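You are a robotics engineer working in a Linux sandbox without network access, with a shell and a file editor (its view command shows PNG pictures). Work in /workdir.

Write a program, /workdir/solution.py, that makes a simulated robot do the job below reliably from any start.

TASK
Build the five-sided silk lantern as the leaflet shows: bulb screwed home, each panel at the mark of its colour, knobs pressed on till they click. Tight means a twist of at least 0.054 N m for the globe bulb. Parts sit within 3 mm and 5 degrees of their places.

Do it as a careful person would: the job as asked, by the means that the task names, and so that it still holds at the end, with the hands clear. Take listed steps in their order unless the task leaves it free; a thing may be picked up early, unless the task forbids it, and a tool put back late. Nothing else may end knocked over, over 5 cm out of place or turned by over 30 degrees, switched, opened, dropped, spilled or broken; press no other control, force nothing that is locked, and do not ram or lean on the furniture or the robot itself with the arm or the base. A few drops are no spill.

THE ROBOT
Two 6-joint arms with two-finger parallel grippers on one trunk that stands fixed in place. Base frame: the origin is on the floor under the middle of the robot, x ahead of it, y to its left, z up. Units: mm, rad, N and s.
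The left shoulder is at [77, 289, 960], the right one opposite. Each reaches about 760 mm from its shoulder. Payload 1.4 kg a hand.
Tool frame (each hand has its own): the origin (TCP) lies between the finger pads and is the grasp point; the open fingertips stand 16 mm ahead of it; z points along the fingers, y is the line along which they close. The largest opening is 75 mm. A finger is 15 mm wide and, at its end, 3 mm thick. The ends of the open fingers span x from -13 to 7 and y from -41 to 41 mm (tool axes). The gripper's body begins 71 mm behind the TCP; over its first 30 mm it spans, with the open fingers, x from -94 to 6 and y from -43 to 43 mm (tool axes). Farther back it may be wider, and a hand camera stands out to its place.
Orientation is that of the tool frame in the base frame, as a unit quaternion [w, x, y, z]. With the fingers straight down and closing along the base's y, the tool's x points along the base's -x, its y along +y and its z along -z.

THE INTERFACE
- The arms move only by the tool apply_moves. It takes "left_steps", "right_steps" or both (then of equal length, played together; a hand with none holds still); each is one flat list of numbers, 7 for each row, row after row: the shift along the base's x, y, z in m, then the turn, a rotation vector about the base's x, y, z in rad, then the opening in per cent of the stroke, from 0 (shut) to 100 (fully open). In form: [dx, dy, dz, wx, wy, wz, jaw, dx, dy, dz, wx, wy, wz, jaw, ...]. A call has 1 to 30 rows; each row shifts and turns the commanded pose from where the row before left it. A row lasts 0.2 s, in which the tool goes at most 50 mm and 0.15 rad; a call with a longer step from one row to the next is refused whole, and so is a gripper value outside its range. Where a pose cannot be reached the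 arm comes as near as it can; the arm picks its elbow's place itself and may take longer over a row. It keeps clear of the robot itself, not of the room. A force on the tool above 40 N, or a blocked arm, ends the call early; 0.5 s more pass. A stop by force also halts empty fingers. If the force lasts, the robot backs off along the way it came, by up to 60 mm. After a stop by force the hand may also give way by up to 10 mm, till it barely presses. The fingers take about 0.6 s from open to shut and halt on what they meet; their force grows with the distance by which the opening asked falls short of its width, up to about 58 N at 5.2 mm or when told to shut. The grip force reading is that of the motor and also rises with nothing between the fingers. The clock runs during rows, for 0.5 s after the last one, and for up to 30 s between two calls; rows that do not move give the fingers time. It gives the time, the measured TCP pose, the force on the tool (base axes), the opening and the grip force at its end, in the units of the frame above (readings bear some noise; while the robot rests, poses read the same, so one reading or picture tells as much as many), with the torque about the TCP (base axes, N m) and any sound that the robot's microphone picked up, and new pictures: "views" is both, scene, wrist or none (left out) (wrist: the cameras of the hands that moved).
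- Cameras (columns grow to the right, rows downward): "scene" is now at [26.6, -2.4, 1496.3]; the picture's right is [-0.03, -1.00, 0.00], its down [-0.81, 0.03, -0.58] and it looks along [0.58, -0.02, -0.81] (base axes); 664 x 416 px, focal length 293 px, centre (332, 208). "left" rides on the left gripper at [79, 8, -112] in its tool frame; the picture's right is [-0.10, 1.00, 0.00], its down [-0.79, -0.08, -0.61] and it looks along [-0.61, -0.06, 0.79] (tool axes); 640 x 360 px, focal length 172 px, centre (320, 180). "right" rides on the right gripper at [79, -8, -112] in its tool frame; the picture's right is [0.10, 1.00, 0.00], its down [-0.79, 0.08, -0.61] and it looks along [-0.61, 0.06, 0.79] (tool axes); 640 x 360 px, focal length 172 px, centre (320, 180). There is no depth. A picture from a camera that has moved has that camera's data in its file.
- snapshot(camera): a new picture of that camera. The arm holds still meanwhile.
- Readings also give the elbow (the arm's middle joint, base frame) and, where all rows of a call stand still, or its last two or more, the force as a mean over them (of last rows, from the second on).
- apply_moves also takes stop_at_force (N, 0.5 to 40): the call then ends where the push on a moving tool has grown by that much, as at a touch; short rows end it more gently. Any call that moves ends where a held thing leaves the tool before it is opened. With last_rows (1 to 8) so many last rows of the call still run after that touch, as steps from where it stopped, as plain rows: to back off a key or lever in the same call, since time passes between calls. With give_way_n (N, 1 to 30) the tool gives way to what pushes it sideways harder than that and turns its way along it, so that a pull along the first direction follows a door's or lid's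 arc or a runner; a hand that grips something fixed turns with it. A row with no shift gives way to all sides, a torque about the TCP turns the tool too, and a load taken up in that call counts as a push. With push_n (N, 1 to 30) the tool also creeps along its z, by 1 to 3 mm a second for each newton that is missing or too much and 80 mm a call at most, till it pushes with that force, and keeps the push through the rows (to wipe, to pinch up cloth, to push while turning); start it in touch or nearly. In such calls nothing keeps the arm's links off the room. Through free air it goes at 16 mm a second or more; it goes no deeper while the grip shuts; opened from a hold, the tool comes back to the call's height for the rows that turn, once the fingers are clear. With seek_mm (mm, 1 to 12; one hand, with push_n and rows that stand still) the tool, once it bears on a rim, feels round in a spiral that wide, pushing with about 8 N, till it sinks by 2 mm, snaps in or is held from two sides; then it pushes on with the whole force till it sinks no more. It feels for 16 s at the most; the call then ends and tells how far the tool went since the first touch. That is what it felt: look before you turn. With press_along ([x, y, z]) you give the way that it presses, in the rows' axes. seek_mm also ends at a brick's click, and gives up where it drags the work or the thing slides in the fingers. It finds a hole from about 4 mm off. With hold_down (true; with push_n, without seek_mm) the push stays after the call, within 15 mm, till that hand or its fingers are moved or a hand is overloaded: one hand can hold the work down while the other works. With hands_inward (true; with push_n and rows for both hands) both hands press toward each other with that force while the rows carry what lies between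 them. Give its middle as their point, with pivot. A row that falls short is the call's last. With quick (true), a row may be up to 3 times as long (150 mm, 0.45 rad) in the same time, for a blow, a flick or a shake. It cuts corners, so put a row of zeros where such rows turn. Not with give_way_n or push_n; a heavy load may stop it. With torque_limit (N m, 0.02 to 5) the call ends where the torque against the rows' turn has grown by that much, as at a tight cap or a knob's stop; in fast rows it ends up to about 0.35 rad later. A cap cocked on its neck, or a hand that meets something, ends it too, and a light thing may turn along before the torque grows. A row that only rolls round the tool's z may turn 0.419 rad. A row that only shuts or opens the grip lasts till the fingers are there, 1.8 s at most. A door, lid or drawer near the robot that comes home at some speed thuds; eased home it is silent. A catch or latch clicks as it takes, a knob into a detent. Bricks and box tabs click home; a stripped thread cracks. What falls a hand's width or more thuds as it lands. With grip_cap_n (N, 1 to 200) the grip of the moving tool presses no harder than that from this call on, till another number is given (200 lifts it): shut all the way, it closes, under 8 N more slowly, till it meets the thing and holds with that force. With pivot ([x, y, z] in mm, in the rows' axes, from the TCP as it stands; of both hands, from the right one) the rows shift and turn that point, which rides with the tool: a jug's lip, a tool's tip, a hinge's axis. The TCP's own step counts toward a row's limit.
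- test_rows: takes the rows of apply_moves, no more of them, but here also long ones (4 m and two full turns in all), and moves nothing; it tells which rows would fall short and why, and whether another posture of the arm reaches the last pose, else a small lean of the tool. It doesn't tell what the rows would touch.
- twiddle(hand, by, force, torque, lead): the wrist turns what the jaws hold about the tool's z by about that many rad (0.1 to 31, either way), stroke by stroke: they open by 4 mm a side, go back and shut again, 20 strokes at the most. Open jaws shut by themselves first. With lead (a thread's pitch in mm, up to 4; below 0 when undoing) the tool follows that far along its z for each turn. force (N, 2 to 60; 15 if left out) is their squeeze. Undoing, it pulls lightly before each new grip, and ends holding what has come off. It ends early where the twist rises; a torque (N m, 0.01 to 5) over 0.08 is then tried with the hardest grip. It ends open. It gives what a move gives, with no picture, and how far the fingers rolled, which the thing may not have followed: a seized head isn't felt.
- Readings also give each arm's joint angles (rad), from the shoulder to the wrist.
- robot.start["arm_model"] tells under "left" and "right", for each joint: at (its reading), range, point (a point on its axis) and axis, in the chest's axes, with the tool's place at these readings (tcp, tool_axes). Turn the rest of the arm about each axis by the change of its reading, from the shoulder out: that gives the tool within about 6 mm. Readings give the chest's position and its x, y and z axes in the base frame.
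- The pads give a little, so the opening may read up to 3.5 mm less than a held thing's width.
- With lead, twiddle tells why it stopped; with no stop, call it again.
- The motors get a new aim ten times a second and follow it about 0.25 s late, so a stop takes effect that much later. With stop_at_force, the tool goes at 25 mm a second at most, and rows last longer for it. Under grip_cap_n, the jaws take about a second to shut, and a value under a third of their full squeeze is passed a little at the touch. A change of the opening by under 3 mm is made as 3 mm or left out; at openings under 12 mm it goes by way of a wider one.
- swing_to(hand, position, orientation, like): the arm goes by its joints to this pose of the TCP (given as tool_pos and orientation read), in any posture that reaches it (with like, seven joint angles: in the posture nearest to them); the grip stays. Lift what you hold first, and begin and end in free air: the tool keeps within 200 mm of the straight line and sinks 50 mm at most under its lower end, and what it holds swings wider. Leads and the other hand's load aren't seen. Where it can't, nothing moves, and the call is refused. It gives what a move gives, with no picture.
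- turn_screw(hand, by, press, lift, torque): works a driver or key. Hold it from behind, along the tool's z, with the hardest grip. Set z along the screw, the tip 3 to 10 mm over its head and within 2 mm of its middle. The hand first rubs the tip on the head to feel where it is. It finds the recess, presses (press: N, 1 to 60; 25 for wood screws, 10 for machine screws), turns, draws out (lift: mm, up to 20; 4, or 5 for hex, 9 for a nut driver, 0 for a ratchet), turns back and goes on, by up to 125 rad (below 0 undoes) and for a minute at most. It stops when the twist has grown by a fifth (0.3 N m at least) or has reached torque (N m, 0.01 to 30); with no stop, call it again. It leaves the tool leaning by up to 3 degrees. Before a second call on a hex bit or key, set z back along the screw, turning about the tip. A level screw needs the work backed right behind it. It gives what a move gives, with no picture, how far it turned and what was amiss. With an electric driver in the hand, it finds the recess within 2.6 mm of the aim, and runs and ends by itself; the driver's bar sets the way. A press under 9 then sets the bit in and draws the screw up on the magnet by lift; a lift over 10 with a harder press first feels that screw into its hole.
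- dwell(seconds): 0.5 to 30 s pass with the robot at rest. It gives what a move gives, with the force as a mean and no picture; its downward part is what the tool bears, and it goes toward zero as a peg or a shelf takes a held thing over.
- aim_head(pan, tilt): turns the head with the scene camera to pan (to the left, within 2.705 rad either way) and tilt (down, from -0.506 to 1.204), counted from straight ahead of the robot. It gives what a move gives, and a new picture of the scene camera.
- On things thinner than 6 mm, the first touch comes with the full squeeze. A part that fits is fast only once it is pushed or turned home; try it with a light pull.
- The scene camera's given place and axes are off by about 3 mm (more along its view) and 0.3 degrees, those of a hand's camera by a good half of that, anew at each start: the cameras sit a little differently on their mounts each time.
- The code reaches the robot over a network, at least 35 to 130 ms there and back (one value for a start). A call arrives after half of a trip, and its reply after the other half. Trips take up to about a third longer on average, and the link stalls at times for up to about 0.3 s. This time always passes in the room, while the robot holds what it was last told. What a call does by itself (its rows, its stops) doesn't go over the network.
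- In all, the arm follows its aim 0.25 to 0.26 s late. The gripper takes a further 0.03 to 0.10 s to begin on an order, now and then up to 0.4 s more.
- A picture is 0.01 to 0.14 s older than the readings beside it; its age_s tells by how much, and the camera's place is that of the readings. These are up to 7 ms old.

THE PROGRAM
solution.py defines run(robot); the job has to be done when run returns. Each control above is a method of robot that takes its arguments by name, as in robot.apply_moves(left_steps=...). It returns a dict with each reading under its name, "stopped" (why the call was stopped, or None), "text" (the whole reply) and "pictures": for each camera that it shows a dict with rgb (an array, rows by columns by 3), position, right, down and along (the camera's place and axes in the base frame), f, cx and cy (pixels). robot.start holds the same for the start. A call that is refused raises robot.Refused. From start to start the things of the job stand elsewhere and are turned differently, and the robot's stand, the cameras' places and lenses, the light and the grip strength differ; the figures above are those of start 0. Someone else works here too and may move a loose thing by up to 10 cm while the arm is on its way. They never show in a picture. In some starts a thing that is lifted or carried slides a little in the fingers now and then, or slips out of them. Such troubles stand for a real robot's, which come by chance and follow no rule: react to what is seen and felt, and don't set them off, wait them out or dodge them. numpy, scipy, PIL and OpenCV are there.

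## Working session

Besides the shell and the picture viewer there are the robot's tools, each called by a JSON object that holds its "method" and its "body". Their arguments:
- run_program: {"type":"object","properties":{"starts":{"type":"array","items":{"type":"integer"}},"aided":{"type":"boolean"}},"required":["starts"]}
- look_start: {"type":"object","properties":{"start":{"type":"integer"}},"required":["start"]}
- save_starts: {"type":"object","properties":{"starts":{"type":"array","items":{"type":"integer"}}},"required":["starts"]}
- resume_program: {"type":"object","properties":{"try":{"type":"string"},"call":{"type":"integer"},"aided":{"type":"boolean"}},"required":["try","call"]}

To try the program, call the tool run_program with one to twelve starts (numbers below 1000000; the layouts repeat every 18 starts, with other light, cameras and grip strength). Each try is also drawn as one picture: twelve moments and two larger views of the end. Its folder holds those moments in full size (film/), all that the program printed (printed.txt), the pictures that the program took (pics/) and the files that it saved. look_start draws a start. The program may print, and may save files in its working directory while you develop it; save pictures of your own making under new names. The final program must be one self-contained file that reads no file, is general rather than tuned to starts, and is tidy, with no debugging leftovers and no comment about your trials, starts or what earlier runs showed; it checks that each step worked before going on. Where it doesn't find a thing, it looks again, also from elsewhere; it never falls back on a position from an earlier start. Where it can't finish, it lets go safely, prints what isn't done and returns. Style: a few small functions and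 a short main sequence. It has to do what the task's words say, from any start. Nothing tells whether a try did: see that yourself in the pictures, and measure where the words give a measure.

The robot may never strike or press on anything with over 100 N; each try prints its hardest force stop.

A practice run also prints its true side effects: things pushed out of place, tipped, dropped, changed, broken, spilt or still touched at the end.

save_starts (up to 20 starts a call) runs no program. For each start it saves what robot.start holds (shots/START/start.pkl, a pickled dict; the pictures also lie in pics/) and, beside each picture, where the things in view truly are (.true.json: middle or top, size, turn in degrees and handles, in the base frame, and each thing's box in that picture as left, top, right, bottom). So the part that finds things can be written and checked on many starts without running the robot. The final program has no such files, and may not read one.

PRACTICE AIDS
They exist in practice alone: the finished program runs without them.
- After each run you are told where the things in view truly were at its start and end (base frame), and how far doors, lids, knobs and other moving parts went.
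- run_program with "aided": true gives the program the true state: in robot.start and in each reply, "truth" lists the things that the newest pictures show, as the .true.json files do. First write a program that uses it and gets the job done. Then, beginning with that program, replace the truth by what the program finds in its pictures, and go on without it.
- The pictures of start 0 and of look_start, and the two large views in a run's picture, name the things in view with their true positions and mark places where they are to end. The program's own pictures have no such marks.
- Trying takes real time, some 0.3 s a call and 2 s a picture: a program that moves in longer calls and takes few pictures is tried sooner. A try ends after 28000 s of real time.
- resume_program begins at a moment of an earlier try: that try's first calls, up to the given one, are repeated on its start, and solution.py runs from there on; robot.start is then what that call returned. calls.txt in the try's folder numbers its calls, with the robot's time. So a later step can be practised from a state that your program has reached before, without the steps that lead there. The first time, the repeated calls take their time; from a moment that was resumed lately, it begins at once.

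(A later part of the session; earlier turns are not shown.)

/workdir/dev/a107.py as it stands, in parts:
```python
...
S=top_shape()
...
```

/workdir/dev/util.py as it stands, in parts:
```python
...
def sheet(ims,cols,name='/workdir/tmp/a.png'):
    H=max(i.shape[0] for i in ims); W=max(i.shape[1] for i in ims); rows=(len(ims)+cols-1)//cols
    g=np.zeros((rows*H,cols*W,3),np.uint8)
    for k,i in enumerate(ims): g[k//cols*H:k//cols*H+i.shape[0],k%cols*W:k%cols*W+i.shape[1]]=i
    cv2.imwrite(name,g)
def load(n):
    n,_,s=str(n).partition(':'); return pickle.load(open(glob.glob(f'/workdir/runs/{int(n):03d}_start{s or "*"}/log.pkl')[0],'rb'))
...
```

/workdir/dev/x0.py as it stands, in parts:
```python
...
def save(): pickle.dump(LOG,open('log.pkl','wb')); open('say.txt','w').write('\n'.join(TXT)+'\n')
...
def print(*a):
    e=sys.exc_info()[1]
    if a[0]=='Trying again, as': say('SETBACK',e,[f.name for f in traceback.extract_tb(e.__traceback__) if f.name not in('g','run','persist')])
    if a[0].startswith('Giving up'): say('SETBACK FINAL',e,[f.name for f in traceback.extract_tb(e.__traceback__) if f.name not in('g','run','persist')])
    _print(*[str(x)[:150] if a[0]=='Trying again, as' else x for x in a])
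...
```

{"method": "run_program", "body": {"starts": [198,199,200,201,202,203,204,205,206,207,208,209]}}

```text
start 198: the program ran to its end; ended at 1369 s after 857 calls; force stops 0; side effects: none; picture: runs/060_start198/film.png
truly, at the start (base frame, mm): lantern base middle [547.0, -46.0, 770.0], turned -94.0 degrees; grooved post middle [610.0, -222.0, 816.0], turned 175.0 degrees; blue silk panel middle [437.0, -288.0, 801.0], turned -10.0 degrees; grooved post middle [606.0, -267.0, 816.0], turned 175.0 degrees; red silk panel middle [424.0, -364.0, 801.0], turned -10.0 degrees; grooved post middle [603.0, -312.0, 816.0], turned 175.0 degrees; yellow silk panel middle [443.0, -257.0, 801.0], turned -10.0 degrees; grooved post middle [599.0, -357.0, 816.0], turned 175.0 degrees; green silk panel middle [430.0, -328.0, 801.0], turned -10.0 degrees; grooved post middle [595.0, -402.0, 816.0], turned 175.0 degrees; purple silk panel middle [418.0, -395.0, 801.0], turned -10.0 degrees; five-sided crown ring middle [580.0, 177.0, 745.0], turned -89.0 degrees; globe bulb middle [564.0, 357.0, 756.0], turned 150.0 degrees; brass ball knob middle [360.0, 29.0, 750.0], turned -43.0 degrees; brass ball knob middle [457.0, 170.0, 750.0], turned -114.0 degrees; brass ball knob middle [379.0, 136.0, 750.0], turned -147.0 degrees
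truly, at the end (base frame, mm): lantern base middle [436.0, -89.0, 770.0], turned -123.0 degrees; grooved post middle [483.0, -38.0, 832.0], turned 39.0 degrees; blue silk panel middle [486.0, -81.0, 829.0], turned 93.0 degrees; grooved post middle [488.0, -123.0, 832.0], turned -33.0 degrees; red silk panel middle [443.0, -27.0, 829.0], turned -15.0 degrees; grooved post middle [402.0, -16.0, 832.0], turned 111.0 degrees; yellow silk panel middle [378.0, -52.0, 829.0], turned 57.0 degrees; grooved post middle [409.0, -153.0, 832.0], turned -105.0 degrees; green silk panel middle [382.0, -120.0, 829.0], turned -51.0 degrees; grooved post middle [355.0, -87.0, 832.0], turned -177.0 degrees; purple silk panel middle [448.0, -138.0, 829.0], turned 21.0 degrees; five-sided crown ring middle [435.0, -89.0, 890.0], turned -123.0 degrees; globe bulb middle [427.0, -83.0, 818.0], turned 78.0 degrees; brass ball knob middle [488.0, -123.0, 905.0], turned 27.0 degrees; brass ball knob middle [483.0, -38.0, 905.0], turned -149.0 degrees; brass ball knob middle [409.0, -153.0, 905.0], turned -169.0 degrees
Trying again, as the bulb has turned in the fingers
The lantern is built.

start 199: the program ran to its end; ended at 1238 s after 775 calls; force stops 0; side effects: none; picture: runs/060_start199/film.png
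truly, at the start (base frame, mm): lantern base middle [378.0, -112.0, 770.0], turned 84.0 degrees; grooved post middle [456.0, -280.0, 816.0], turned 172.0 degrees; blue silk panel middle [306.0, -347.0, 801.0], turned 12.0 degrees; grooved post middle [449.0, -324.0, 816.0], turned 172.0 degrees; red silk panel middle [322.0, -422.0, 801.0], turned 12.0 degrees; grooved post middle [442.0, -369.0, 816.0], turned 172.0 degrees; yellow silk panel middle [299.0, -316.0, 801.0], turned 12.0 degrees; grooved post middle [436.0, -413.0, 816.0], turned 172.0 degrees; green silk panel middle [314.0, -387.0, 801.0], turned 12.0 degrees; grooved post middle [429.0, -458.0, 816.0], turned 172.0 degrees; purple silk panel middle [329.0, -453.0, 801.0], turned 12.0 degrees; five-sided crown ring middle [386.0, 137.0, 745.0], turned -102.0 degrees; globe bulb middle [391.0, 316.0, 756.0], turned 115.0 degrees; brass ball knob middle [189.0, -122.0, 750.0], turned -76.0 degrees; brass ball knob middle [241.0, 152.0, 750.0], turned -52.0 degrees; brass ball knob middle [236.0, 61.0, 750.0], turned -118.0 degrees
truly, at the end (base frame, mm): lantern base middle [344.0, -107.0, 770.0], turned 78.0 degrees; grooved post middle [419.0, -80.0, 832.0], turned 24.0 degrees; blue silk panel middle [301.0, -134.0, 829.0], turned 115.0 degrees; grooved post middle [346.0, -38.0, 832.0], turned 97.0 degrees; red silk panel middle [361.0, -168.0, 829.0], turned 6.0 degrees; grooved post middle [403.0, -163.0, 832.0], turned -46.0 degrees; yellow silk panel middle [411.0, -122.0, 829.0], turned 79.0 degrees; grooved post middle [283.0, -95.0, 832.0], turned 169.0 degrees; green silk panel middle [382.0, -58.0, 829.0], turned -29.0 degrees; grooved post middle [319.0, -172.0, 832.0], turned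 -120.0 degrees; purple silk panel middle [314.0, -67.0, 829.0], turned 42.0 degrees; five-sided crown ring middle [360.0, -116.0, 890.0], turned -137.0 degrees; globe bulb middle [354.0, -109.0, 818.0], turned 71.0 degrees; brass ball knob middle [319.0, -172.0, 905.0], turned 48.0 degrees; brass ball knob middle [403.0, -163.0, 905.0], turned -108.0 degrees; brass ball knob middle [419.0, -80.0, 905.0], turned -161.0 degrees
Trying again, as the knob is not where it was
The lantern is built.

start 200: the program ran to its end; ended at 1185 s after 751 calls; force stops 0; side effects: none; picture: runs/060_start200/film.png
truly, at the start (base frame, mm): lantern base middle [385.0, -187.0, 770.0], turned -173.0 degrees; grooved post middle [513.0, -349.0, 816.0], turned 180.0 degrees; blue silk panel middle [376.0, -417.0, 801.0], turned 1.0 degrees; grooved post middle [513.0, -394.0, 816.0], turned 180.0 degrees; red silk panel middle [377.0, -494.0, 801.0], turned 1.0 degrees; grooved post middle [512.0, -439.0, 816.0], turned 180.0 degrees; yellow silk panel middle [375.0, -386.0, 801.0], turned 1.0 degrees; grooved post middle [512.0, -484.0, 816.0], turned 180.0 degrees; green silk panel middle [376.0, -458.0, 801.0], turned 1.0 degrees; grooved post middle [512.0, -529.0, 816.0], turned 180.0 degrees; purple silk panel middle [378.0, -525.0, 801.0], turned 1.0 degrees; five-sided crown ring middle [462.0, 75.0, 745.0], turned -90.0 degrees; globe bulb middle [445.0, 250.0, 756.0], turned 75.0 degrees; brass ball knob middle [333.0, 23.0, 750.0], turned 107.0 degrees; brass ball knob middle [319.0, -32.0, 750.0], turned -75.0 degrees; brass ball knob middle [276.0, 38.0, 750.0], turned -139.0 degrees
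truly, at the end (base frame, mm): lantern base middle [318.0, -149.0, 770.0], turned 172.0 degrees; grooved post middle [369.0, -87.0, 832.0], turned 45.0 degrees; blue silk panel middle [346.0, -191.0, 829.0], turned 28.0 degrees; grooved post middle [384.0, -171.0, 832.0], turned -26.0 degrees; red silk panel middle [377.0, -130.0, 829.0], turned 101.0 degrees; grooved post middle [286.0, -75.0, 832.0], turned 118.0 degrees; yellow silk panel middle [327.0, -82.0, 829.0], turned -8.0 degrees; grooved post middle [310.0, -210.0, 832.0], turned -98.0 degrees; green silk panel middle [267.0, -114.0, 829.0], turned 64.0 degrees; grooved post middle [249.0, -152.0, 832.0], turned -170.0 degrees; purple silk panel middle [279.0, -181.0, 829.0], turned -44.0 degrees; five-sided crown ring middle [328.0, -143.0, 890.0], turned -116.0 degrees; globe bulb middle [320.0, -139.0, 818.0], turned 82.0 degrees; brass ball knob middle [384.0, -171.0, 905.0], turned 12.0 degrees; brass ball knob middle [310.0, -210.0, 905.0], turned -65.0 degrees; brass ball knob middle [369.0, -88.0, 905.0], turned 126.0 degrees
Trying again, as the right arm was stopped: stopped in row 5 (right hand): the held thing left the tool; the commanded pose is now the measured one
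The lantern is built.

start 201: the program ran to its end; ended at 1370 s after 843 calls; force stops 0; side effects: none; picture: runs/060_start201/film.png
truly, at the start (base frame, mm): lantern base middle [353.0, -152.0, 770.0], turned -94.0 degrees; grooved post middle [447.0, -340.0, 816.0], turned -179.0 degrees; blue silk panel middle [310.0, -343.0, 801.0], turned 10.0 degrees; grooved post middle [448.0, -385.0, 816.0], turned -179.0 degrees; red silk panel middle [323.0, -419.0, 801.0], turned 10.0 degrees; grooved post middle [448.0, -430.0, 816.0], turned -179.0 degrees; yellow silk panel middle [304.0, -312.0, 801.0], turned 10.0 degrees; grooved post middle [449.0, -475.0, 816.0], turned -179.0 degrees; green silk panel middle [317.0, -383.0, 801.0], turned 10.0 degrees; grooved post middle [450.0, -520.0, 816.0], turned -179.0 degrees; purple silk panel middle [329.0, -450.0, 801.0], turned 10.0 degrees; five-sided crown ring middle [414.0, 128.0, 745.0], turned -86.0 degrees; globe bulb middle [302.0, 276.0, 756.0], turned -57.0 degrees; brass ball knob middle [260.0, 10.0, 750.0], turned -53.0 degrees; brass ball knob middle [210.0, 63.0, 750.0], turned -30.0 degrees; brass ball knob middle [271.0, 195.0, 750.0], turned -84.0 degrees
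truly, at the end (base frame, mm): lantern base middle [343.0, -132.0, 770.0], turned -113.0 degrees; grooved post middle [381.0, -74.0, 832.0], turned 49.0 degrees; blue silk panel middle [391.0, -116.0, 829.0], turned 103.0 degrees; grooved post middle [400.0, -156.0, 832.0], turned -23.0 degrees; red silk panel middle [338.0, -70.0, 829.0], turned -5.0 degrees; grooved post middle [297.0, -66.0, 832.0], turned 121.0 degrees; yellow silk panel middle [280.0, -106.0, 829.0], turned 67.0 degrees; grooved post middle [328.0, -200.0, 832.0], turned -95.0 degrees; green silk panel middle [295.0, -172.0, 829.0], turned -41.0 degrees; grooved post middle [264.0, -145.0, 832.0], turned -167.0 degrees; purple silk panel middle [364.0, -179.0, 829.0], turned 31.0 degrees; five-sided crown ring middle [340.0, -121.0, 890.0], turned -41.0 degrees; globe bulb middle [334.0, -128.0, 818.0], turned 57.0 degrees; brass ball knob middle [381.0, -74.0, 905.0], turned -72.0 degrees; brass ball knob middle [400.0, -156.0, 905.0], turned -81.0 degrees; brass ball knob middle [328.0, -200.0, 905.0], turned -104.0 degrees
Trying again, as the fingers missed the knob
Trying again, as no grasp takes the knob to its place
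The lantern is built.

start 202: the program ran to its end; ended at 1350 s after 822 calls; force stops 0; side effects: none; picture: runs/060_start202/film.png
truly, at the start (base frame, mm): lantern base middle [488.0, 45.0, 770.0], turned -84.0 degrees; grooved post middle [559.0, -179.0, 816.0], turned -177.0 degrees; blue silk panel middle [408.0, -182.0, 801.0], turned 27.0 degrees; grooved post middle [561.0, -224.0, 816.0], turned -177.0 degrees; red silk panel middle [443.0, -250.0, 801.0], turned 27.0 degrees; grooved post middle [563.0, -269.0, 816.0], turned -177.0 degrees; yellow silk panel middle [394.0, -154.0, 801.0], turned 27.0 degrees; grooved post middle [565.0, -314.0, 816.0], turned -177.0 degrees; green silk panel middle [427.0, -218.0, 801.0], turned 27.0 degrees; grooved post middle [567.0, -359.0, 816.0], turned -177.0 degrees; purple silk panel middle [458.0, -278.0, 801.0], turned 27.0 degrees; five-sided crown ring middle [523.0, 287.0, 745.0], turned 94.0 degrees; globe bulb middle [499.0, 422.0, 756.0], turned -120.0 degrees; brass ball knob middle [323.0, 63.0, 750.0], turned -137.0 degrees; brass ball knob middle [334.0, 126.0, 750.0], turned 153.0 degrees; brass ball knob middle [299.0, 185.0, 750.0], turned -99.0 degrees
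truly, at the end (base frame, mm): lantern base middle [420.0, -7.0, 770.0], turned -60.0 degrees; grooved post middle [473.0, 24.0, 832.0], turned 31.0 degrees; blue silk panel middle [434.0, 42.0, 829.0], turned -24.0 degrees; grooved post middle [396.0, 58.0, 832.0], turned 103.0 degrees; red silk panel middle [368.0, 27.0, 829.0], turned 48.0 degrees; grooved post middle [465.0, -60.0, 832.0], turned -42.0 degrees; yellow silk panel middle [360.0, -41.0, 829.0], turned 120.0 degrees; grooved post middle [339.0, -5.0, 832.0], turned 174.0 degrees; green silk panel middle [423.0, -69.0, 829.0], turned 12.0 degrees; grooved post middle [382.0, -78.0, 832.0], turned -114.0 degrees; purple silk panel middle [469.0, -18.0, 829.0], turned 84.0 degrees; five-sided crown ring middle [403.0, -11.0, 890.0], turned 84.0 degrees; globe bulb middle [411.0, -12.0, 818.0], turned 47.0 degrees; brass ball knob middle [382.0, -78.0, 905.0], turned 52.0 degrees; brass ball knob middle [473.0, 24.0, 905.0], turned 162.0 degrees; brass ball knob middle [465.0, -60.0, 905.0], turned -122.0 degrees
The lantern is built.

start 203: the program ran to its end; ended at 1208 s after 748 calls; force stops 0; side effects: none; picture: runs/060_start203/film.png
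truly, at the start (base frame, mm): lantern base middle [383.0, -102.0, 770.0], turned 89.0 degrees; grooved post middle [487.0, -286.0, 816.0], turned -172.0 degrees; blue silk panel middle [325.0, -359.0, 801.0], turned 5.0 degrees; grooved post middle [493.0, -331.0, 816.0], turned -172.0 degrees; red silk panel middle [331.0, -435.0, 801.0], turned 5.0 degrees; grooved post middle [500.0, -375.0, 816.0], turned -172.0 degrees; yellow silk panel middle [322.0, -328.0, 801.0], turned 5.0 degrees; grooved post middle [506.0, -420.0, 816.0], turned -172.0 degrees; green silk panel middle [328.0, -400.0, 801.0], turned 5.0 degrees; grooved post middle [512.0, -465.0, 816.0], turned -172.0 degrees; purple silk panel middle [334.0, -467.0, 801.0], turned 5.0 degrees; five-sided crown ring middle [459.0, 109.0, 745.0], turned -90.0 degrees; globe bulb middle [456.0, 291.0, 756.0], turned -93.0 degrees; brass ball knob middle [271.0, 33.0, 750.0], turned -7.0 degrees; brass ball knob middle [341.0, 55.0, 750.0], turned 126.0 degrees; brass ball knob middle [344.0, 112.0, 750.0], turned -35.0 degrees
truly, at the end (base frame, mm): lantern base middle [346.0, -123.0, 770.0], turned 94.0 degrees; grooved post middle [412.0, -76.0, 832.0], turned 40.0 degrees; blue silk panel middle [311.0, -159.0, 829.0], turned -50.0 degrees; grooved post middle [417.0, -161.0, 832.0], turned -34.0 degrees; red silk panel middle [377.0, -176.0, 829.0], turned 22.0 degrees; grooved post middle [330.0, -55.0, 832.0], turned 111.0 degrees; yellow silk panel middle [414.0, -119.0, 829.0], turned 94.0 degrees; grooved post middle [338.0, -192.0, 832.0], turned -104.0 degrees; green silk panel middle [370.0, -66.0, 829.0], turned -15.0 degrees; grooved post middle [284.0, -127.0, 832.0], turned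 -176.0 degrees; purple silk panel middle [307.0, -91.0, 829.0], turned 57.0 degrees; five-sided crown ring middle [363.0, -116.0, 890.0], turned -50.0 degrees; globe bulb middle [356.0, -122.0, 818.0], turned 86.0 degrees; brass ball knob middle [411.0, -76.0, 905.0], turned -51.0 degrees; brass ball knob middle [338.0, -192.0, 905.0], turned 98.0 degrees; brass ball knob middle [284.0, -126.0, 905.0], turned 116.0 degrees
The lantern is built.

start 204: the program ran to its end; ended at 1082 s after 659 calls; force stops 0; side effects: none; picture: runs/060_start204/film.png
truly, at the start (base frame, mm): lantern base middle [321.0, -136.0, 770.0], turned 111.0 degrees; grooved post middle [449.0, -342.0, 816.0], turned 172.0 degrees; blue silk panel middle [309.0, -394.0, 801.0], turned -7.0 degrees; grooved post middle [442.0, -386.0, 816.0], turned 172.0 degrees; red silk panel middle [300.0, -470.0, 801.0], turned -7.0 degrees; grooved post middle [436.0, -431.0, 816.0], turned 172.0 degrees; yellow silk panel middle [313.0, -362.0, 801.0], turned -7.0 degrees; grooved post middle [430.0, -476.0, 816.0], turned 172.0 degrees; green silk panel middle [304.0, -434.0, 801.0], turned -7.0 degrees; grooved post middle [424.0, -520.0, 816.0], turned 172.0 degrees; purple silk panel middle [297.0, -501.0, 801.0], turned -7.0 degrees; five-sided crown ring middle [420.0, 119.0, 745.0], turned -88.0 degrees; globe bulb middle [292.0, 283.0, 757.0], turned 178.0 degrees; brass ball knob middle [221.0, 34.0, 750.0], turned 27.0 degrees; brass ball knob middle [264.0, 59.0, 750.0], turned -60.0 degrees; brass ball knob middle [206.0, 137.0, 750.0], turned 35.0 degrees
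truly, at the end (base frame, mm): lantern base middle [321.0, -133.0, 770.0], turned 104.0 degrees; grooved post middle [377.0, -76.0, 832.0], turned 50.0 degrees; blue silk panel middle [293.0, -176.0, 829.0], turned -40.0 degrees; grooved post middle [397.0, -158.0, 832.0], turned -22.0 degrees; red silk panel middle [361.0, -181.0, 829.0], turned 33.0 degrees; grooved post middle [292.0, -69.0, 832.0], turned 122.0 degrees; yellow silk panel middle [387.0, -117.0, 829.0], turned 104.0 degrees; grooved post middle [325.0, -203.0, 832.0], turned -94.0 degrees; green silk panel middle [334.0, -73.0, 829.0], turned -4.0 degrees; grooved post middle [261.0, -148.0, 832.0], turned -166.0 degrees; purple silk panel middle [276.0, -109.0, 829.0], turned 68.0 degrees; five-sided crown ring middle [339.0, -134.0, 890.0], turned -113.0 degrees; globe bulb middle [331.0, -131.0, 818.0], turned 95.0 degrees; brass ball knob middle [377.0, -76.0, 905.0], turned -170.0 degrees; brass ball knob middle [397.0, -158.0, 905.0], turned 163.0 degrees; brass ball knob middle [325.0, -203.0, 905.0], turned -175.0 degrees
The lantern is built.

start 205: the program ran to its end; ended at 1070 s after 668 calls; force stops 0; side effects: none; picture: runs/060_start205/film.png
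truly, at the start (base frame, mm): lantern base middle [473.0, -95.0, 770.0], turned 168.0 degrees; grooved post middle [547.0, -285.0, 816.0], turned 176.0 degrees; blue silk panel middle [384.0, -298.0, 801.0], turned 25.0 degrees; grooved post middle [544.0, -330.0, 816.0], turned 176.0 degrees; red silk panel middle [416.0, -368.0, 801.0], turned 25.0 degrees; grooved post middle [541.0, -375.0, 816.0], turned 176.0 degrees; yellow silk panel middle [370.0, -270.0, 801.0], turned 25.0 degrees; grooved post middle [538.0, -420.0, 816.0], turned 176.0 degrees; green silk panel middle [401.0, -335.0, 801.0], turned 25.0 degrees; grooved post middle [535.0, -464.0, 816.0], turned 176.0 degrees; purple silk panel middle [430.0, -396.0, 801.0], turned 25.0 degrees; five-sided crown ring middle [515.0, 188.0, 745.0], turned -89.0 degrees; globe bulb middle [544.0, 345.0, 756.0], turned 124.0 degrees; brass ball knob middle [334.0, 108.0, 750.0], turned 158.0 degrees; brass ball knob middle [355.0, 162.0, 750.0], turned -82.0 degrees; brass ball knob middle [395.0, 170.0, 750.0], turned 23.0 degrees
truly, at the end (base frame, mm): lantern base middle [365.0, -118.0, 770.0], turned 169.0 degrees; grooved post middle [420.0, -59.0, 832.0], turned 43.0 degrees; blue silk panel middle [391.0, -161.0, 829.0], turned 25.0 degrees; grooved post middle [430.0, -143.0, 832.0], turned -29.0 degrees; red silk panel middle [425.0, -101.0, 829.0], turned 96.0 degrees; grooved post middle [337.0, -42.0, 832.0], turned 115.0 degrees; yellow silk panel middle [379.0, -50.0, 829.0], turned -11.0 degrees; grooved post middle [353.0, -178.0, 832.0], turned -101.0 degrees; green silk panel middle [316.0, -79.0, 829.0], turned 60.0 degrees; grooved post middle [295.0, -116.0, 832.0], turned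 -173.0 degrees; purple silk panel middle [324.0, -147.0, 829.0], turned -47.0 degrees; five-sided crown ring middle [375.0, -112.0, 890.0], turned -119.0 degrees; globe bulb middle [367.0, -108.0, 818.0], turned 72.0 degrees; brass ball knob middle [430.0, -143.0, 905.0], turned 140.0 degrees; brass ball knob middle [353.0, -178.0, 905.0], turned -130.0 degrees; brass ball knob middle [420.0, -59.0, 905.0], turned -39.0 degrees
The lantern is built.

start 206: the program ran to its end; ended at 1305 s after 822 calls; force stops 1, the hardest at 40 N; side effects: none; picture: runs/060_start206/film.png
truly, at the start (base frame, mm): lantern base middle [394.0, -98.0, 770.0], turned -91.0 degrees; grooved post middle [445.0, -245.0, 816.0], turned 176.0 degrees; blue silk panel middle [311.0, -389.0, 801.0], turned 2.0 degrees; grooved post middle [442.0, -290.0, 816.0], turned 176.0 degrees; red silk panel middle [313.0, -466.0, 801.0], turned 2.0 degrees; grooved post middle [439.0, -335.0, 816.0], turned 176.0 degrees; yellow silk panel middle [310.0, -358.0, 801.0], turned 2.0 degrees; grooved post middle [436.0, -380.0, 816.0], turned 176.0 degrees; green silk panel middle [312.0, -430.0, 801.0], turned 2.0 degrees; grooved post middle [433.0, -425.0, 816.0], turned 176.0 degrees; purple silk panel middle [314.0, -497.0, 801.0], turned 2.0 degrees; five-sided crown ring middle [397.0, 122.0, 745.0], turned -92.0 degrees; globe bulb middle [288.0, 293.0, 757.0], turned -65.0 degrees; brass ball knob middle [253.0, -88.0, 750.0], turned 9.0 degrees; brass ball knob middle [251.0, -25.0, 750.0], turned -175.0 degrees; brass ball knob middle [242.0, 73.0, 750.0], turned -83.0 degrees
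truly, at the end (base frame, mm): lantern base middle [369.0, -128.0, 770.0], turned -125.0 degrees; grooved post middle [418.0, -79.0, 832.0], turned 36.0 degrees; blue silk panel middle [418.0, -122.0, 829.0], turned 91.0 degrees; grooved post middle [419.0, -164.0, 832.0], turned -36.0 degrees; red silk panel middle [378.0, -67.0, 829.0], turned -17.0 degrees; grooved post middle [337.0, -54.0, 832.0], turned 109.0 degrees; yellow silk panel middle [313.0, -88.0, 829.0], turned 54.0 degrees; grooved post middle [339.0, -191.0, 832.0], turned -107.0 degrees; green silk panel middle [313.0, -156.0, 829.0], turned -54.0 degrees; grooved post middle [288.0, -123.0, 832.0], turned -179.0 degrees; purple silk panel middle [378.0, -177.0, 829.0], turned 18.0 degrees; five-sided crown ring middle [368.0, -127.0, 890.0], turned -125.0 degrees; globe bulb middle [360.0, -122.0, 818.0], turned 9.0 degrees; brass ball knob middle [339.0, -191.0, 905.0], turned -110.0 degrees; brass ball knob middle [417.0, -79.0, 905.0], turned 140.0 degrees; brass ball knob middle [419.0, -164.0, 905.0], turned 127.0 degrees
Trying again, as the left arm was stopped: stopped in row 4 (left hand): the force on the tool passed its limit at 40 N (the readings are from after the stop); the commanded pose is now the measured one
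The lantern is built.

start 207: the program ran to its end; ended at 1213 s after 735 calls; force stops 0; side effects: none; picture: runs/060_start207/film.png
truly, at the start (base frame, mm): lantern base middle [427.0, -33.0, 770.0], turned 97.0 degrees; grooved post middle [566.0, -243.0, 816.0], turned 172.0 degrees; blue silk panel middle [418.0, -281.0, 801.0], turned -8.0 degrees; grooved post middle [559.0, -287.0, 816.0], turned 172.0 degrees; red silk panel middle [407.0, -357.0, 801.0], turned -8.0 degrees; grooved post middle [553.0, -332.0, 816.0], turned 172.0 degrees; yellow silk panel middle [422.0, -250.0, 801.0], turned -8.0 degrees; grooved post middle [546.0, -376.0, 816.0], turned 172.0 degrees; green silk panel middle [412.0, -321.0, 801.0], turned -8.0 degrees; grooved post middle [540.0, -421.0, 816.0], turned 172.0 degrees; purple silk panel middle [403.0, -388.0, 801.0], turned -8.0 degrees; five-sided crown ring middle [511.0, 231.0, 745.0], turned -83.0 degrees; globe bulb middle [514.0, 412.0, 756.0], turned 62.0 degrees; brass ball knob middle [321.0, 112.0, 750.0], turned -5.0 degrees; brass ball knob middle [384.0, 132.0, 750.0], turned -64.0 degrees; brass ball knob middle [377.0, 223.0, 750.0], turned 17.0 degrees
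truly, at the end (base frame, mm): lantern base middle [359.0, -109.0, 770.0], turned 98.0 degrees; grooved post middle [421.0, -58.0, 832.0], turned 44.0 degrees; blue silk panel middle [326.0, -148.0, 829.0], turned -46.0 degrees; grooved post middle [432.0, -142.0, 832.0], turned -29.0 degrees; red silk panel middle [394.0, -161.0, 829.0], turned 26.0 degrees; grooved post middle [338.0, -43.0, 832.0], turned 115.0 degrees; yellow silk panel middle [427.0, -101.0, 829.0], turned 98.0 degrees; grooved post middle [356.0, -179.0, 832.0], turned -102.0 degrees; green silk panel middle [380.0, -51.0, 829.0], turned -10.0 degrees; grooved post middle [297.0, -117.0, 832.0], turned -172.0 degrees; purple silk panel middle [317.0, -80.0, 829.0], turned 61.0 degrees; five-sided crown ring middle [377.0, -113.0, 890.0], turned -118.0 degrees; globe bulb middle [369.0, -108.0, 818.0], turned 80.0 degrees; brass ball knob middle [432.0, -142.0, 905.0], turned -23.0 degrees; brass ball knob middle [356.0, -179.0, 905.0], turned -110.0 degrees; brass ball knob middle [421.0, -58.0, 905.0], turned 46.0 degrees
The lantern is built.

start 208: the program ran to its end; ended at 1186 s after 709 calls; force stops 0; side effects: none; picture: runs/060_start208/film.png
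truly, at the start (base frame, mm): lantern base middle [450.0, -13.0, 770.0], turned -90.0 degrees; grooved post middle [502.0, -164.0, 816.0], turned 173.0 degrees; blue silk panel middle [352.0, -230.0, 801.0], turned 16.0 degrees; grooved post middle [497.0, -208.0, 816.0], turned 173.0 degrees; red silk panel middle [373.0, -304.0, 801.0], turned 16.0 degrees; grooved post middle [491.0, -253.0, 816.0], turned 173.0 degrees; yellow silk panel middle [343.0, -200.0, 801.0], turned 16.0 degrees; grooved post middle [486.0, -298.0, 816.0], turned 173.0 degrees; green silk panel middle [363.0, -269.0, 801.0], turned 16.0 degrees; grooved post middle [481.0, -342.0, 816.0], turned 173.0 degrees; purple silk panel middle [381.0, -334.0, 801.0], turned 16.0 degrees; five-sided crown ring middle [467.0, 236.0, 745.0], turned -89.0 degrees; globe bulb middle [392.0, 357.0, 756.0], turned -100.0 degrees; brass ball knob middle [311.0, 77.0, 750.0], turned -146.0 degrees; brass ball knob middle [334.0, 134.0, 750.0], turned 155.0 degrees; brass ball knob middle [323.0, 251.0, 750.0], turned 176.0 degrees
truly, at the end (base frame, mm): lantern base middle [322.0, -66.0, 770.0], turned -107.0 degrees; grooved post middle [353.0, -4.0, 832.0], turned 55.0 degrees; blue silk panel middle [367.0, -44.0, 829.0], turned 110.0 degrees; grooved post middle [381.0, -84.0, 832.0], turned -18.0 degrees; red silk panel middle [310.0, -4.0, 829.0], turned 1.0 degrees; grooved post middle [268.0, -6.0, 832.0], turned 127.0 degrees; yellow silk panel middle [256.0, -47.0, 829.0], turned 73.0 degrees; grooved post middle [313.0, -135.0, 832.0], turned -89.0 degrees; green silk panel middle [278.0, -111.0, 829.0], turned -35.0 degrees; grooved post middle [244.0, -87.0, 832.0], turned -161.0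 degrees; purple silk panel middle [347.0, -110.0, 829.0], turned 37.0 degrees; five-sided crown ring middle [320.0, -66.0, 890.0], turned -107.0 degrees; globe bulb middle [312.0, -63.0, 818.0], turned -3.0 degrees; brass ball knob middle [313.0, -135.0, 905.0], turned 133.0 degrees; brass ball knob middle [381.0, -84.0, 905.0], turned 136.0 degrees; brass ball knob middle [353.0, -4.0, 905.0], turned -159.0 degrees
Trying again, as the knob is not where it was
The lantern is built.

start 209: the program ran to its end; ended at 1191 s after 733 calls; force stops 0; side effects: none; picture: runs/060_start209/film.png
truly, at the start (base frame, mm): lantern base middle [490.0, -120.0, 770.0], turned -90.0 degrees; grooved post middle [549.0, -274.0, 816.0], turned 176.0 degrees; blue silk panel middle [339.0, -306.0, 801.0], turned 7.0 degrees; grooved post middle [546.0, -319.0, 816.0], turned 176.0 degrees; red silk panel middle [348.0, -382.0, 801.0], turned 7.0 degrees; grooved post middle [542.0, -364.0, 816.0], turned 176.0 degrees; yellow silk panel middle [335.0, -275.0, 801.0], turned 7.0 degrees; grooved post middle [539.0, -408.0, 816.0], turned 176.0 degrees; green silk panel middle [344.0, -347.0, 801.0], turned 7.0 degrees; grooved post middle [535.0, -453.0, 816.0], turned 176.0 degrees; purple silk panel middle [352.0, -414.0, 801.0], turned 7.0 degrees; five-sided crown ring middle [502.0, 89.0, 745.0], turned 178.0 degrees; globe bulb middle [537.0, 308.0, 756.0], turned 112.0 degrees; brass ball knob middle [367.0, 10.0, 750.0], turned 1.0 degrees; brass ball knob middle [327.0, -55.0, 750.0], turned -90.0 degrees; brass ball knob middle [347.0, 77.0, 750.0], turned 73.0 degrees
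truly, at the end (base frame, mm): lantern base middle [412.0, -140.0, 770.0], turned -74.0 degrees; grooved post middle [471.0, -122.0, 832.0], turned 16.0 degrees; blue silk panel middle [437.0, -96.0, 829.0], turned -37.0 degrees; grooved post middle [404.0, -71.0, 832.0], turned 88.0 degrees; red silk panel middle [369.0, -94.0, 829.0], turned 35.0 degrees; grooved post middle [442.0, -203.0, 832.0], turned -55.0 degrees; yellow silk panel middle [346.0, -160.0, 829.0], turned 106.0 degrees; grooved post middle [334.0, -119.0, 832.0], turned 159.0 degrees; green silk panel middle [399.0, -202.0, 829.0], turned -2.0 degrees; grooved post middle [357.0, -200.0, 832.0], turned -128.0 degrees; purple silk panel middle [456.0, -163.0, 829.0], turned 70.0 degrees; five-sided crown ring middle [396.0, -150.0, 890.0], turned 142.0 degrees; globe bulb middle [402.0, -143.0, 818.0], turned 169.0 degrees; brass ball knob middle [471.0, -122.0, 905.0], turned 11.0 degrees; brass ball knob middle [404.0, -71.0, 905.0], turned -5.0 degrees; brass ball knob middle [442.0, -203.0, 905.0], turned 39.0 degrees
The lantern is built.
```

```bash
cd /workdir; ls runs/060_start198 runs/060_start198/film; ls runs/060_start198/pics | tail -5; tail -5 runs/060_start198/calls.txt | cut -c1-300
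```

```text
runs/060_start198:
calls.txt
film
film.png
pics
printed.txt
solution.py

runs/060_start198/film:
00_0s.png
01_74s.png
02_114s.png
03_174s.png
04_242s.png
05_339s.png
06_473s.png
07_654s.png
08_894s.png
09_1046s.png
10_1221s.png
11_1369s.png
890_right.png
892_right.json
892_right.png
896_right.json
896_right.png
853 1360.1 s apply_moves
854 1361.9 s apply_moves
855 1363.8 s apply_moves
856 1365.6 s apply_moves
857 1368.7 s apply_moves
```

View /workdir/runs/060_start206/film.png

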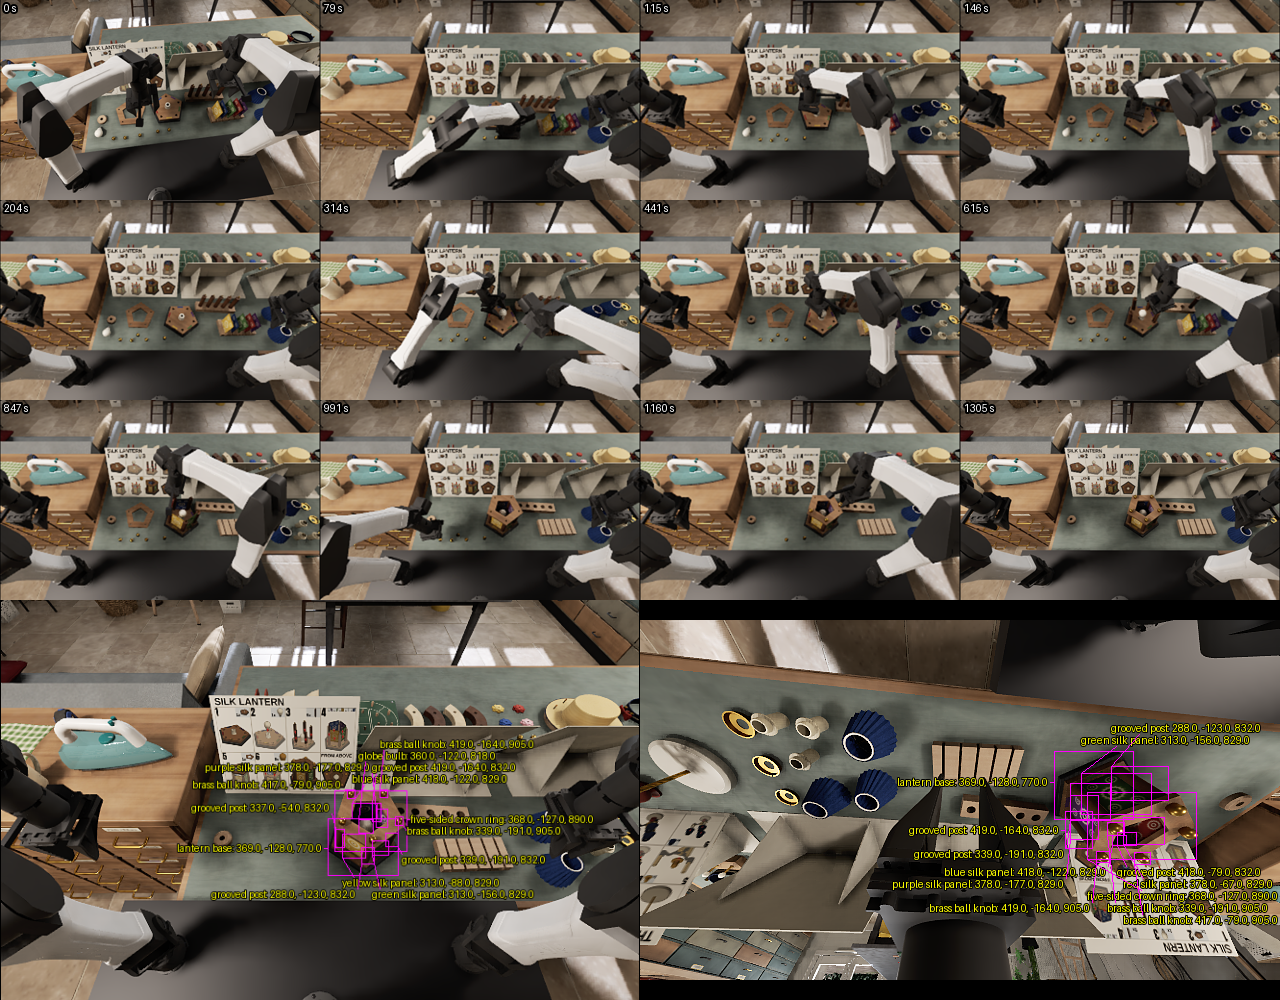

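```bash
cd /workdir
mkdir -p tmp/chk; cat > tmp/chk/060.txt <<'E'
198 436 -89 -123 | 483 -38 39, 488 -123 -33, 402 -16 111, 409 -153 -105, 355 -87 -177 | 486 -81 93, 443 -27 -15, 378 -52 57, 382 -120 -51, 448 -138 21 | 427 -83
199 344 -107 78 | 419 -80 24, 346 -38 97, 403 -163 -46, 283 -95 169, 319 -172 -120 | 301 -134 115, 361 -168 6, 411 -122 79, 382 -58 -29, 314 -67 42 | 354 -109
200 318 -149 172 | 369 -87 45, 384 -171 -26, 286 -75 118, 310 -210 -98, 249 -152 -170 | 346 -191 28, 377 -130 101, 327 -82 -8, 267 -114 64, 279 -181 -44 | 320 -139
201 343 -132 -113 | 381 -74 49, 400 -156 -23, 297 -66 121, 328 -200 -95, 264 -145 -167 | 391 -116 103, 338 -70 -5, 280 -106 67, 295 -172 -41, 364 -179 31 | 334 -128
202 420 -7 -60 | 473 24 31, 396 58 103, 465 -60 -42, 339 -5 174, 382 -78 -114 | 434 42 -24, 368 27 48, 360 -41 120, 423 -69 12, 469 -18 84 | 411 -12
203 346 -123 94 | 412 -76 40, 417 -161 -34, 330 -55 111, 338 -192 -104, 284 -127 -176 | 311 -159 -50, 377 -176 22, 414 -119 94, 370 -66 -15, 307 -91 57 | 356 -122
204 321 -133 104 | 377 -76 50, 397 -158 -22, 292 -69 122, 325 -203 -94, 261 -148 -166 | 293 -176 -40, 361 -181 33, 387 -117 104, 334 -73 -4, 276 -109 68 | 331 -131
205 365 -118 169 | 420 -59 43, 430 -143 -29, 337 -42 115, 353 -178 -101, 295 -116 -173 | 391 -161 25, 425 -101 96, 379 -50 -11, 316 -79 60, 324 -147 -47 | 367 -108
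206 369 -128 -125 | 418 -79 36, 419 -164 -36, 337 -54 109, 339 -191 -107, 288 -123 -179 | 418 -122 91, 378 -67 -17, 313 -88 54, 313 -156 -54, 378 -177 18 | 360 -122
207 359 -109 98 | 421 -58 44, 432 -142 -29, 338 -43 115, 356 -179 -102, 297 -117 -172 | 326 -148 -46, 394 -161 26, 427 -101 98, 380 -51 -10, 317 -80 61 | 369 -108
208 322 -66 -107 | 353 -4 55, 381 -84 -18, 268 -6 127, 313 -135 -89, 244 -87 -161 | 367 -44 110, 310 -4 1, 256 -47 73, 278 -111 -35, 347 -110 37 | 312 -63
209 412 -140 -74 | 471 -122 16, 404 -71 88, 442 -203 -55, 334 -119 159, 357 -200 -128 | 437 -96 -37, 369 -94 35, 346 -160 106, 399 -202 -2, 456 -163 70 | 402 -143
E
cat > tmp/chk/m.py <<'E'
import sys,numpy as np
for l in open(sys.argv[1]):
    a,p,s,b=l.split('|'); n,x,y,yaw=map(float,a.split())
    c0=np.radians(yaw+90); c=np.array([x,y])-10.1*np.array([np.cos(c0),np.sin(c0)])
    P=np.array([q.split() for q in p.split(',')],float); S=np.array([q.split() for q in s.split(',')],float)
    wrap=lambda d,m:(d+m/2)%m-m/2
    k=np.round((np.arctan2(*(P[:,:2]-c).T[::-1])-c0)/np.radians(72)); ang=c0+k*np.radians(72)
    dp=np.linalg.norm(P[:,:2]-c-72.2*np.c_[np.cos(ang),np.sin(ang)],axis=1); ap=wrap(P[:,2]-np.degrees(ang),360)
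    ang=c0+np.radians(36+72*np.arange(5))
    ds=np.linalg.norm(S[:,:2]-c-58.4*np.c_[np.cos(ang),np.sin(ang)],axis=1); as_=wrap(S[:,2]-np.degrees(ang)-90,180)
    print(int(n),'posts max %.1f mm %.0f deg, holes %s'%(dp.max(),abs(ap).max(),sorted((k%5).astype(int).tolist())),'| panels (b,r,y,g,p on sides 0..4) max %.1f mm %.0f deg'%(ds.max(),abs(as_).max()),'| bulb %.1f'%np.linalg.norm(np.array(b.split(),float)-c))
E
python tmp/chk/m.py tmp/chk/060.txt
cat > tmp/chk/sheet.py <<'E'
import sys,glob,json,numpy as np
from PIL import Image,ImageDraw
run=sys.argv[1]; rows=[l.split('|') for l in open(f'/workdir/tmp/chk/{run}.txt')]
out=Image.new('RGB',(4*400,3*400))
for i,r in enumerate(rows):
    s=r[0].split()[0]; d=f'/workdir/runs/{run}_start{s}'
    im=Image.open(sorted(glob.glob(d+'/film/*.png'))[-1]).convert('RGB')
    cam=json.load(open(sorted(glob.glob(d+'/pics/*scene.json'))[-1]))
    p=np.array([*map(float,r[3].split()),840])-cam['position']
    u=cam['cx']+cam['f']*(p@cam['right'])/(p@cam['along'])-cam['cx']+im.width/2; v=cam['f']*(p@cam['down'])/(p@cam['along'])+im.height/2
    t=im.crop((int(u-55),int(v-55),int(u+55),int(v+55))).resize((400,400),Image.LANCZOS); ImageDraw.Draw(t).text((4,4),s,fill='yellow')
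    out.paste(t,(i%4*400,i//4*400))
out.save('/workdir/tmp/chk/sheet.png')
E
python tmp/chk/sheet.py 060
```

```text
198 posts max 0.6 mm 0 deg, holes [0, 1, 2, 3, 4] | panels (b,r,y,g,p on sides 0..4) max 0.6 mm 0 deg | bulb 0.7
199 posts max 1.3 mm 2 deg, holes [0, 1, 2, 3, 4] | panels (b,r,y,g,p on sides 0..4) max 1.5 mm 1 deg | bulb 0.2
200 posts max 0.8 mm 1 deg, holes [0, 1, 2, 3, 4] | panels (b,r,y,g,p on sides 0..4) max 1.1 mm 1 deg | bulb 0.6
201 posts max 1.0 mm 0 deg, holes [0, 1, 2, 3, 4] | panels (b,r,y,g,p on sides 0..4) max 1.2 mm 0 deg | bulb 0.3
202 posts max 0.8 mm 1 deg, holes [0, 1, 2, 3, 4] | panels (b,r,y,g,p on sides 0..4) max 1.2 mm 0 deg | bulb 0.3
203 posts max 1.0 mm 2 deg, holes [0, 1, 2, 3, 4] | panels (b,r,y,g,p on sides 0..4) max 1.1 mm 1 deg | bulb 0.3
204 posts max 0.9 mm 0 deg, holes [0, 1, 2, 3, 4] | panels (b,r,y,g,p on sides 0..4) max 1.2 mm 1 deg | bulb 0.5
205 posts max 1.0 mm 0 deg, holes [0, 1, 2, 3, 4] | panels (b,r,y,g,p on sides 0..4) max 1.2 mm 1 deg | bulb 0.1
206 posts max 0.9 mm 1 deg, holes [0, 1, 2, 3, 4] | panels (b,r,y,g,p on sides 0..4) max 1.8 mm 1 deg | bulb 0.8
207 posts max 0.9 mm 2 deg, holes [0, 1, 2, 3, 4] | panels (b,r,y,g,p on sides 0..4) max 1.5 mm 1 deg | bulb 0.4
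208 posts max 1.1 mm 1 deg, holes [0, 1, 2, 3, 4] | panels (b,r,y,g,p on sides 0..4) max 1.5 mm 1 deg | bulb 0.3
209 posts max 1.1 mm 1 deg, holes [0, 1, 2, 3, 4] | panels (b,r,y,g,p on sides 0..4) max 1.5 mm 1 deg | bulb 0.4
```

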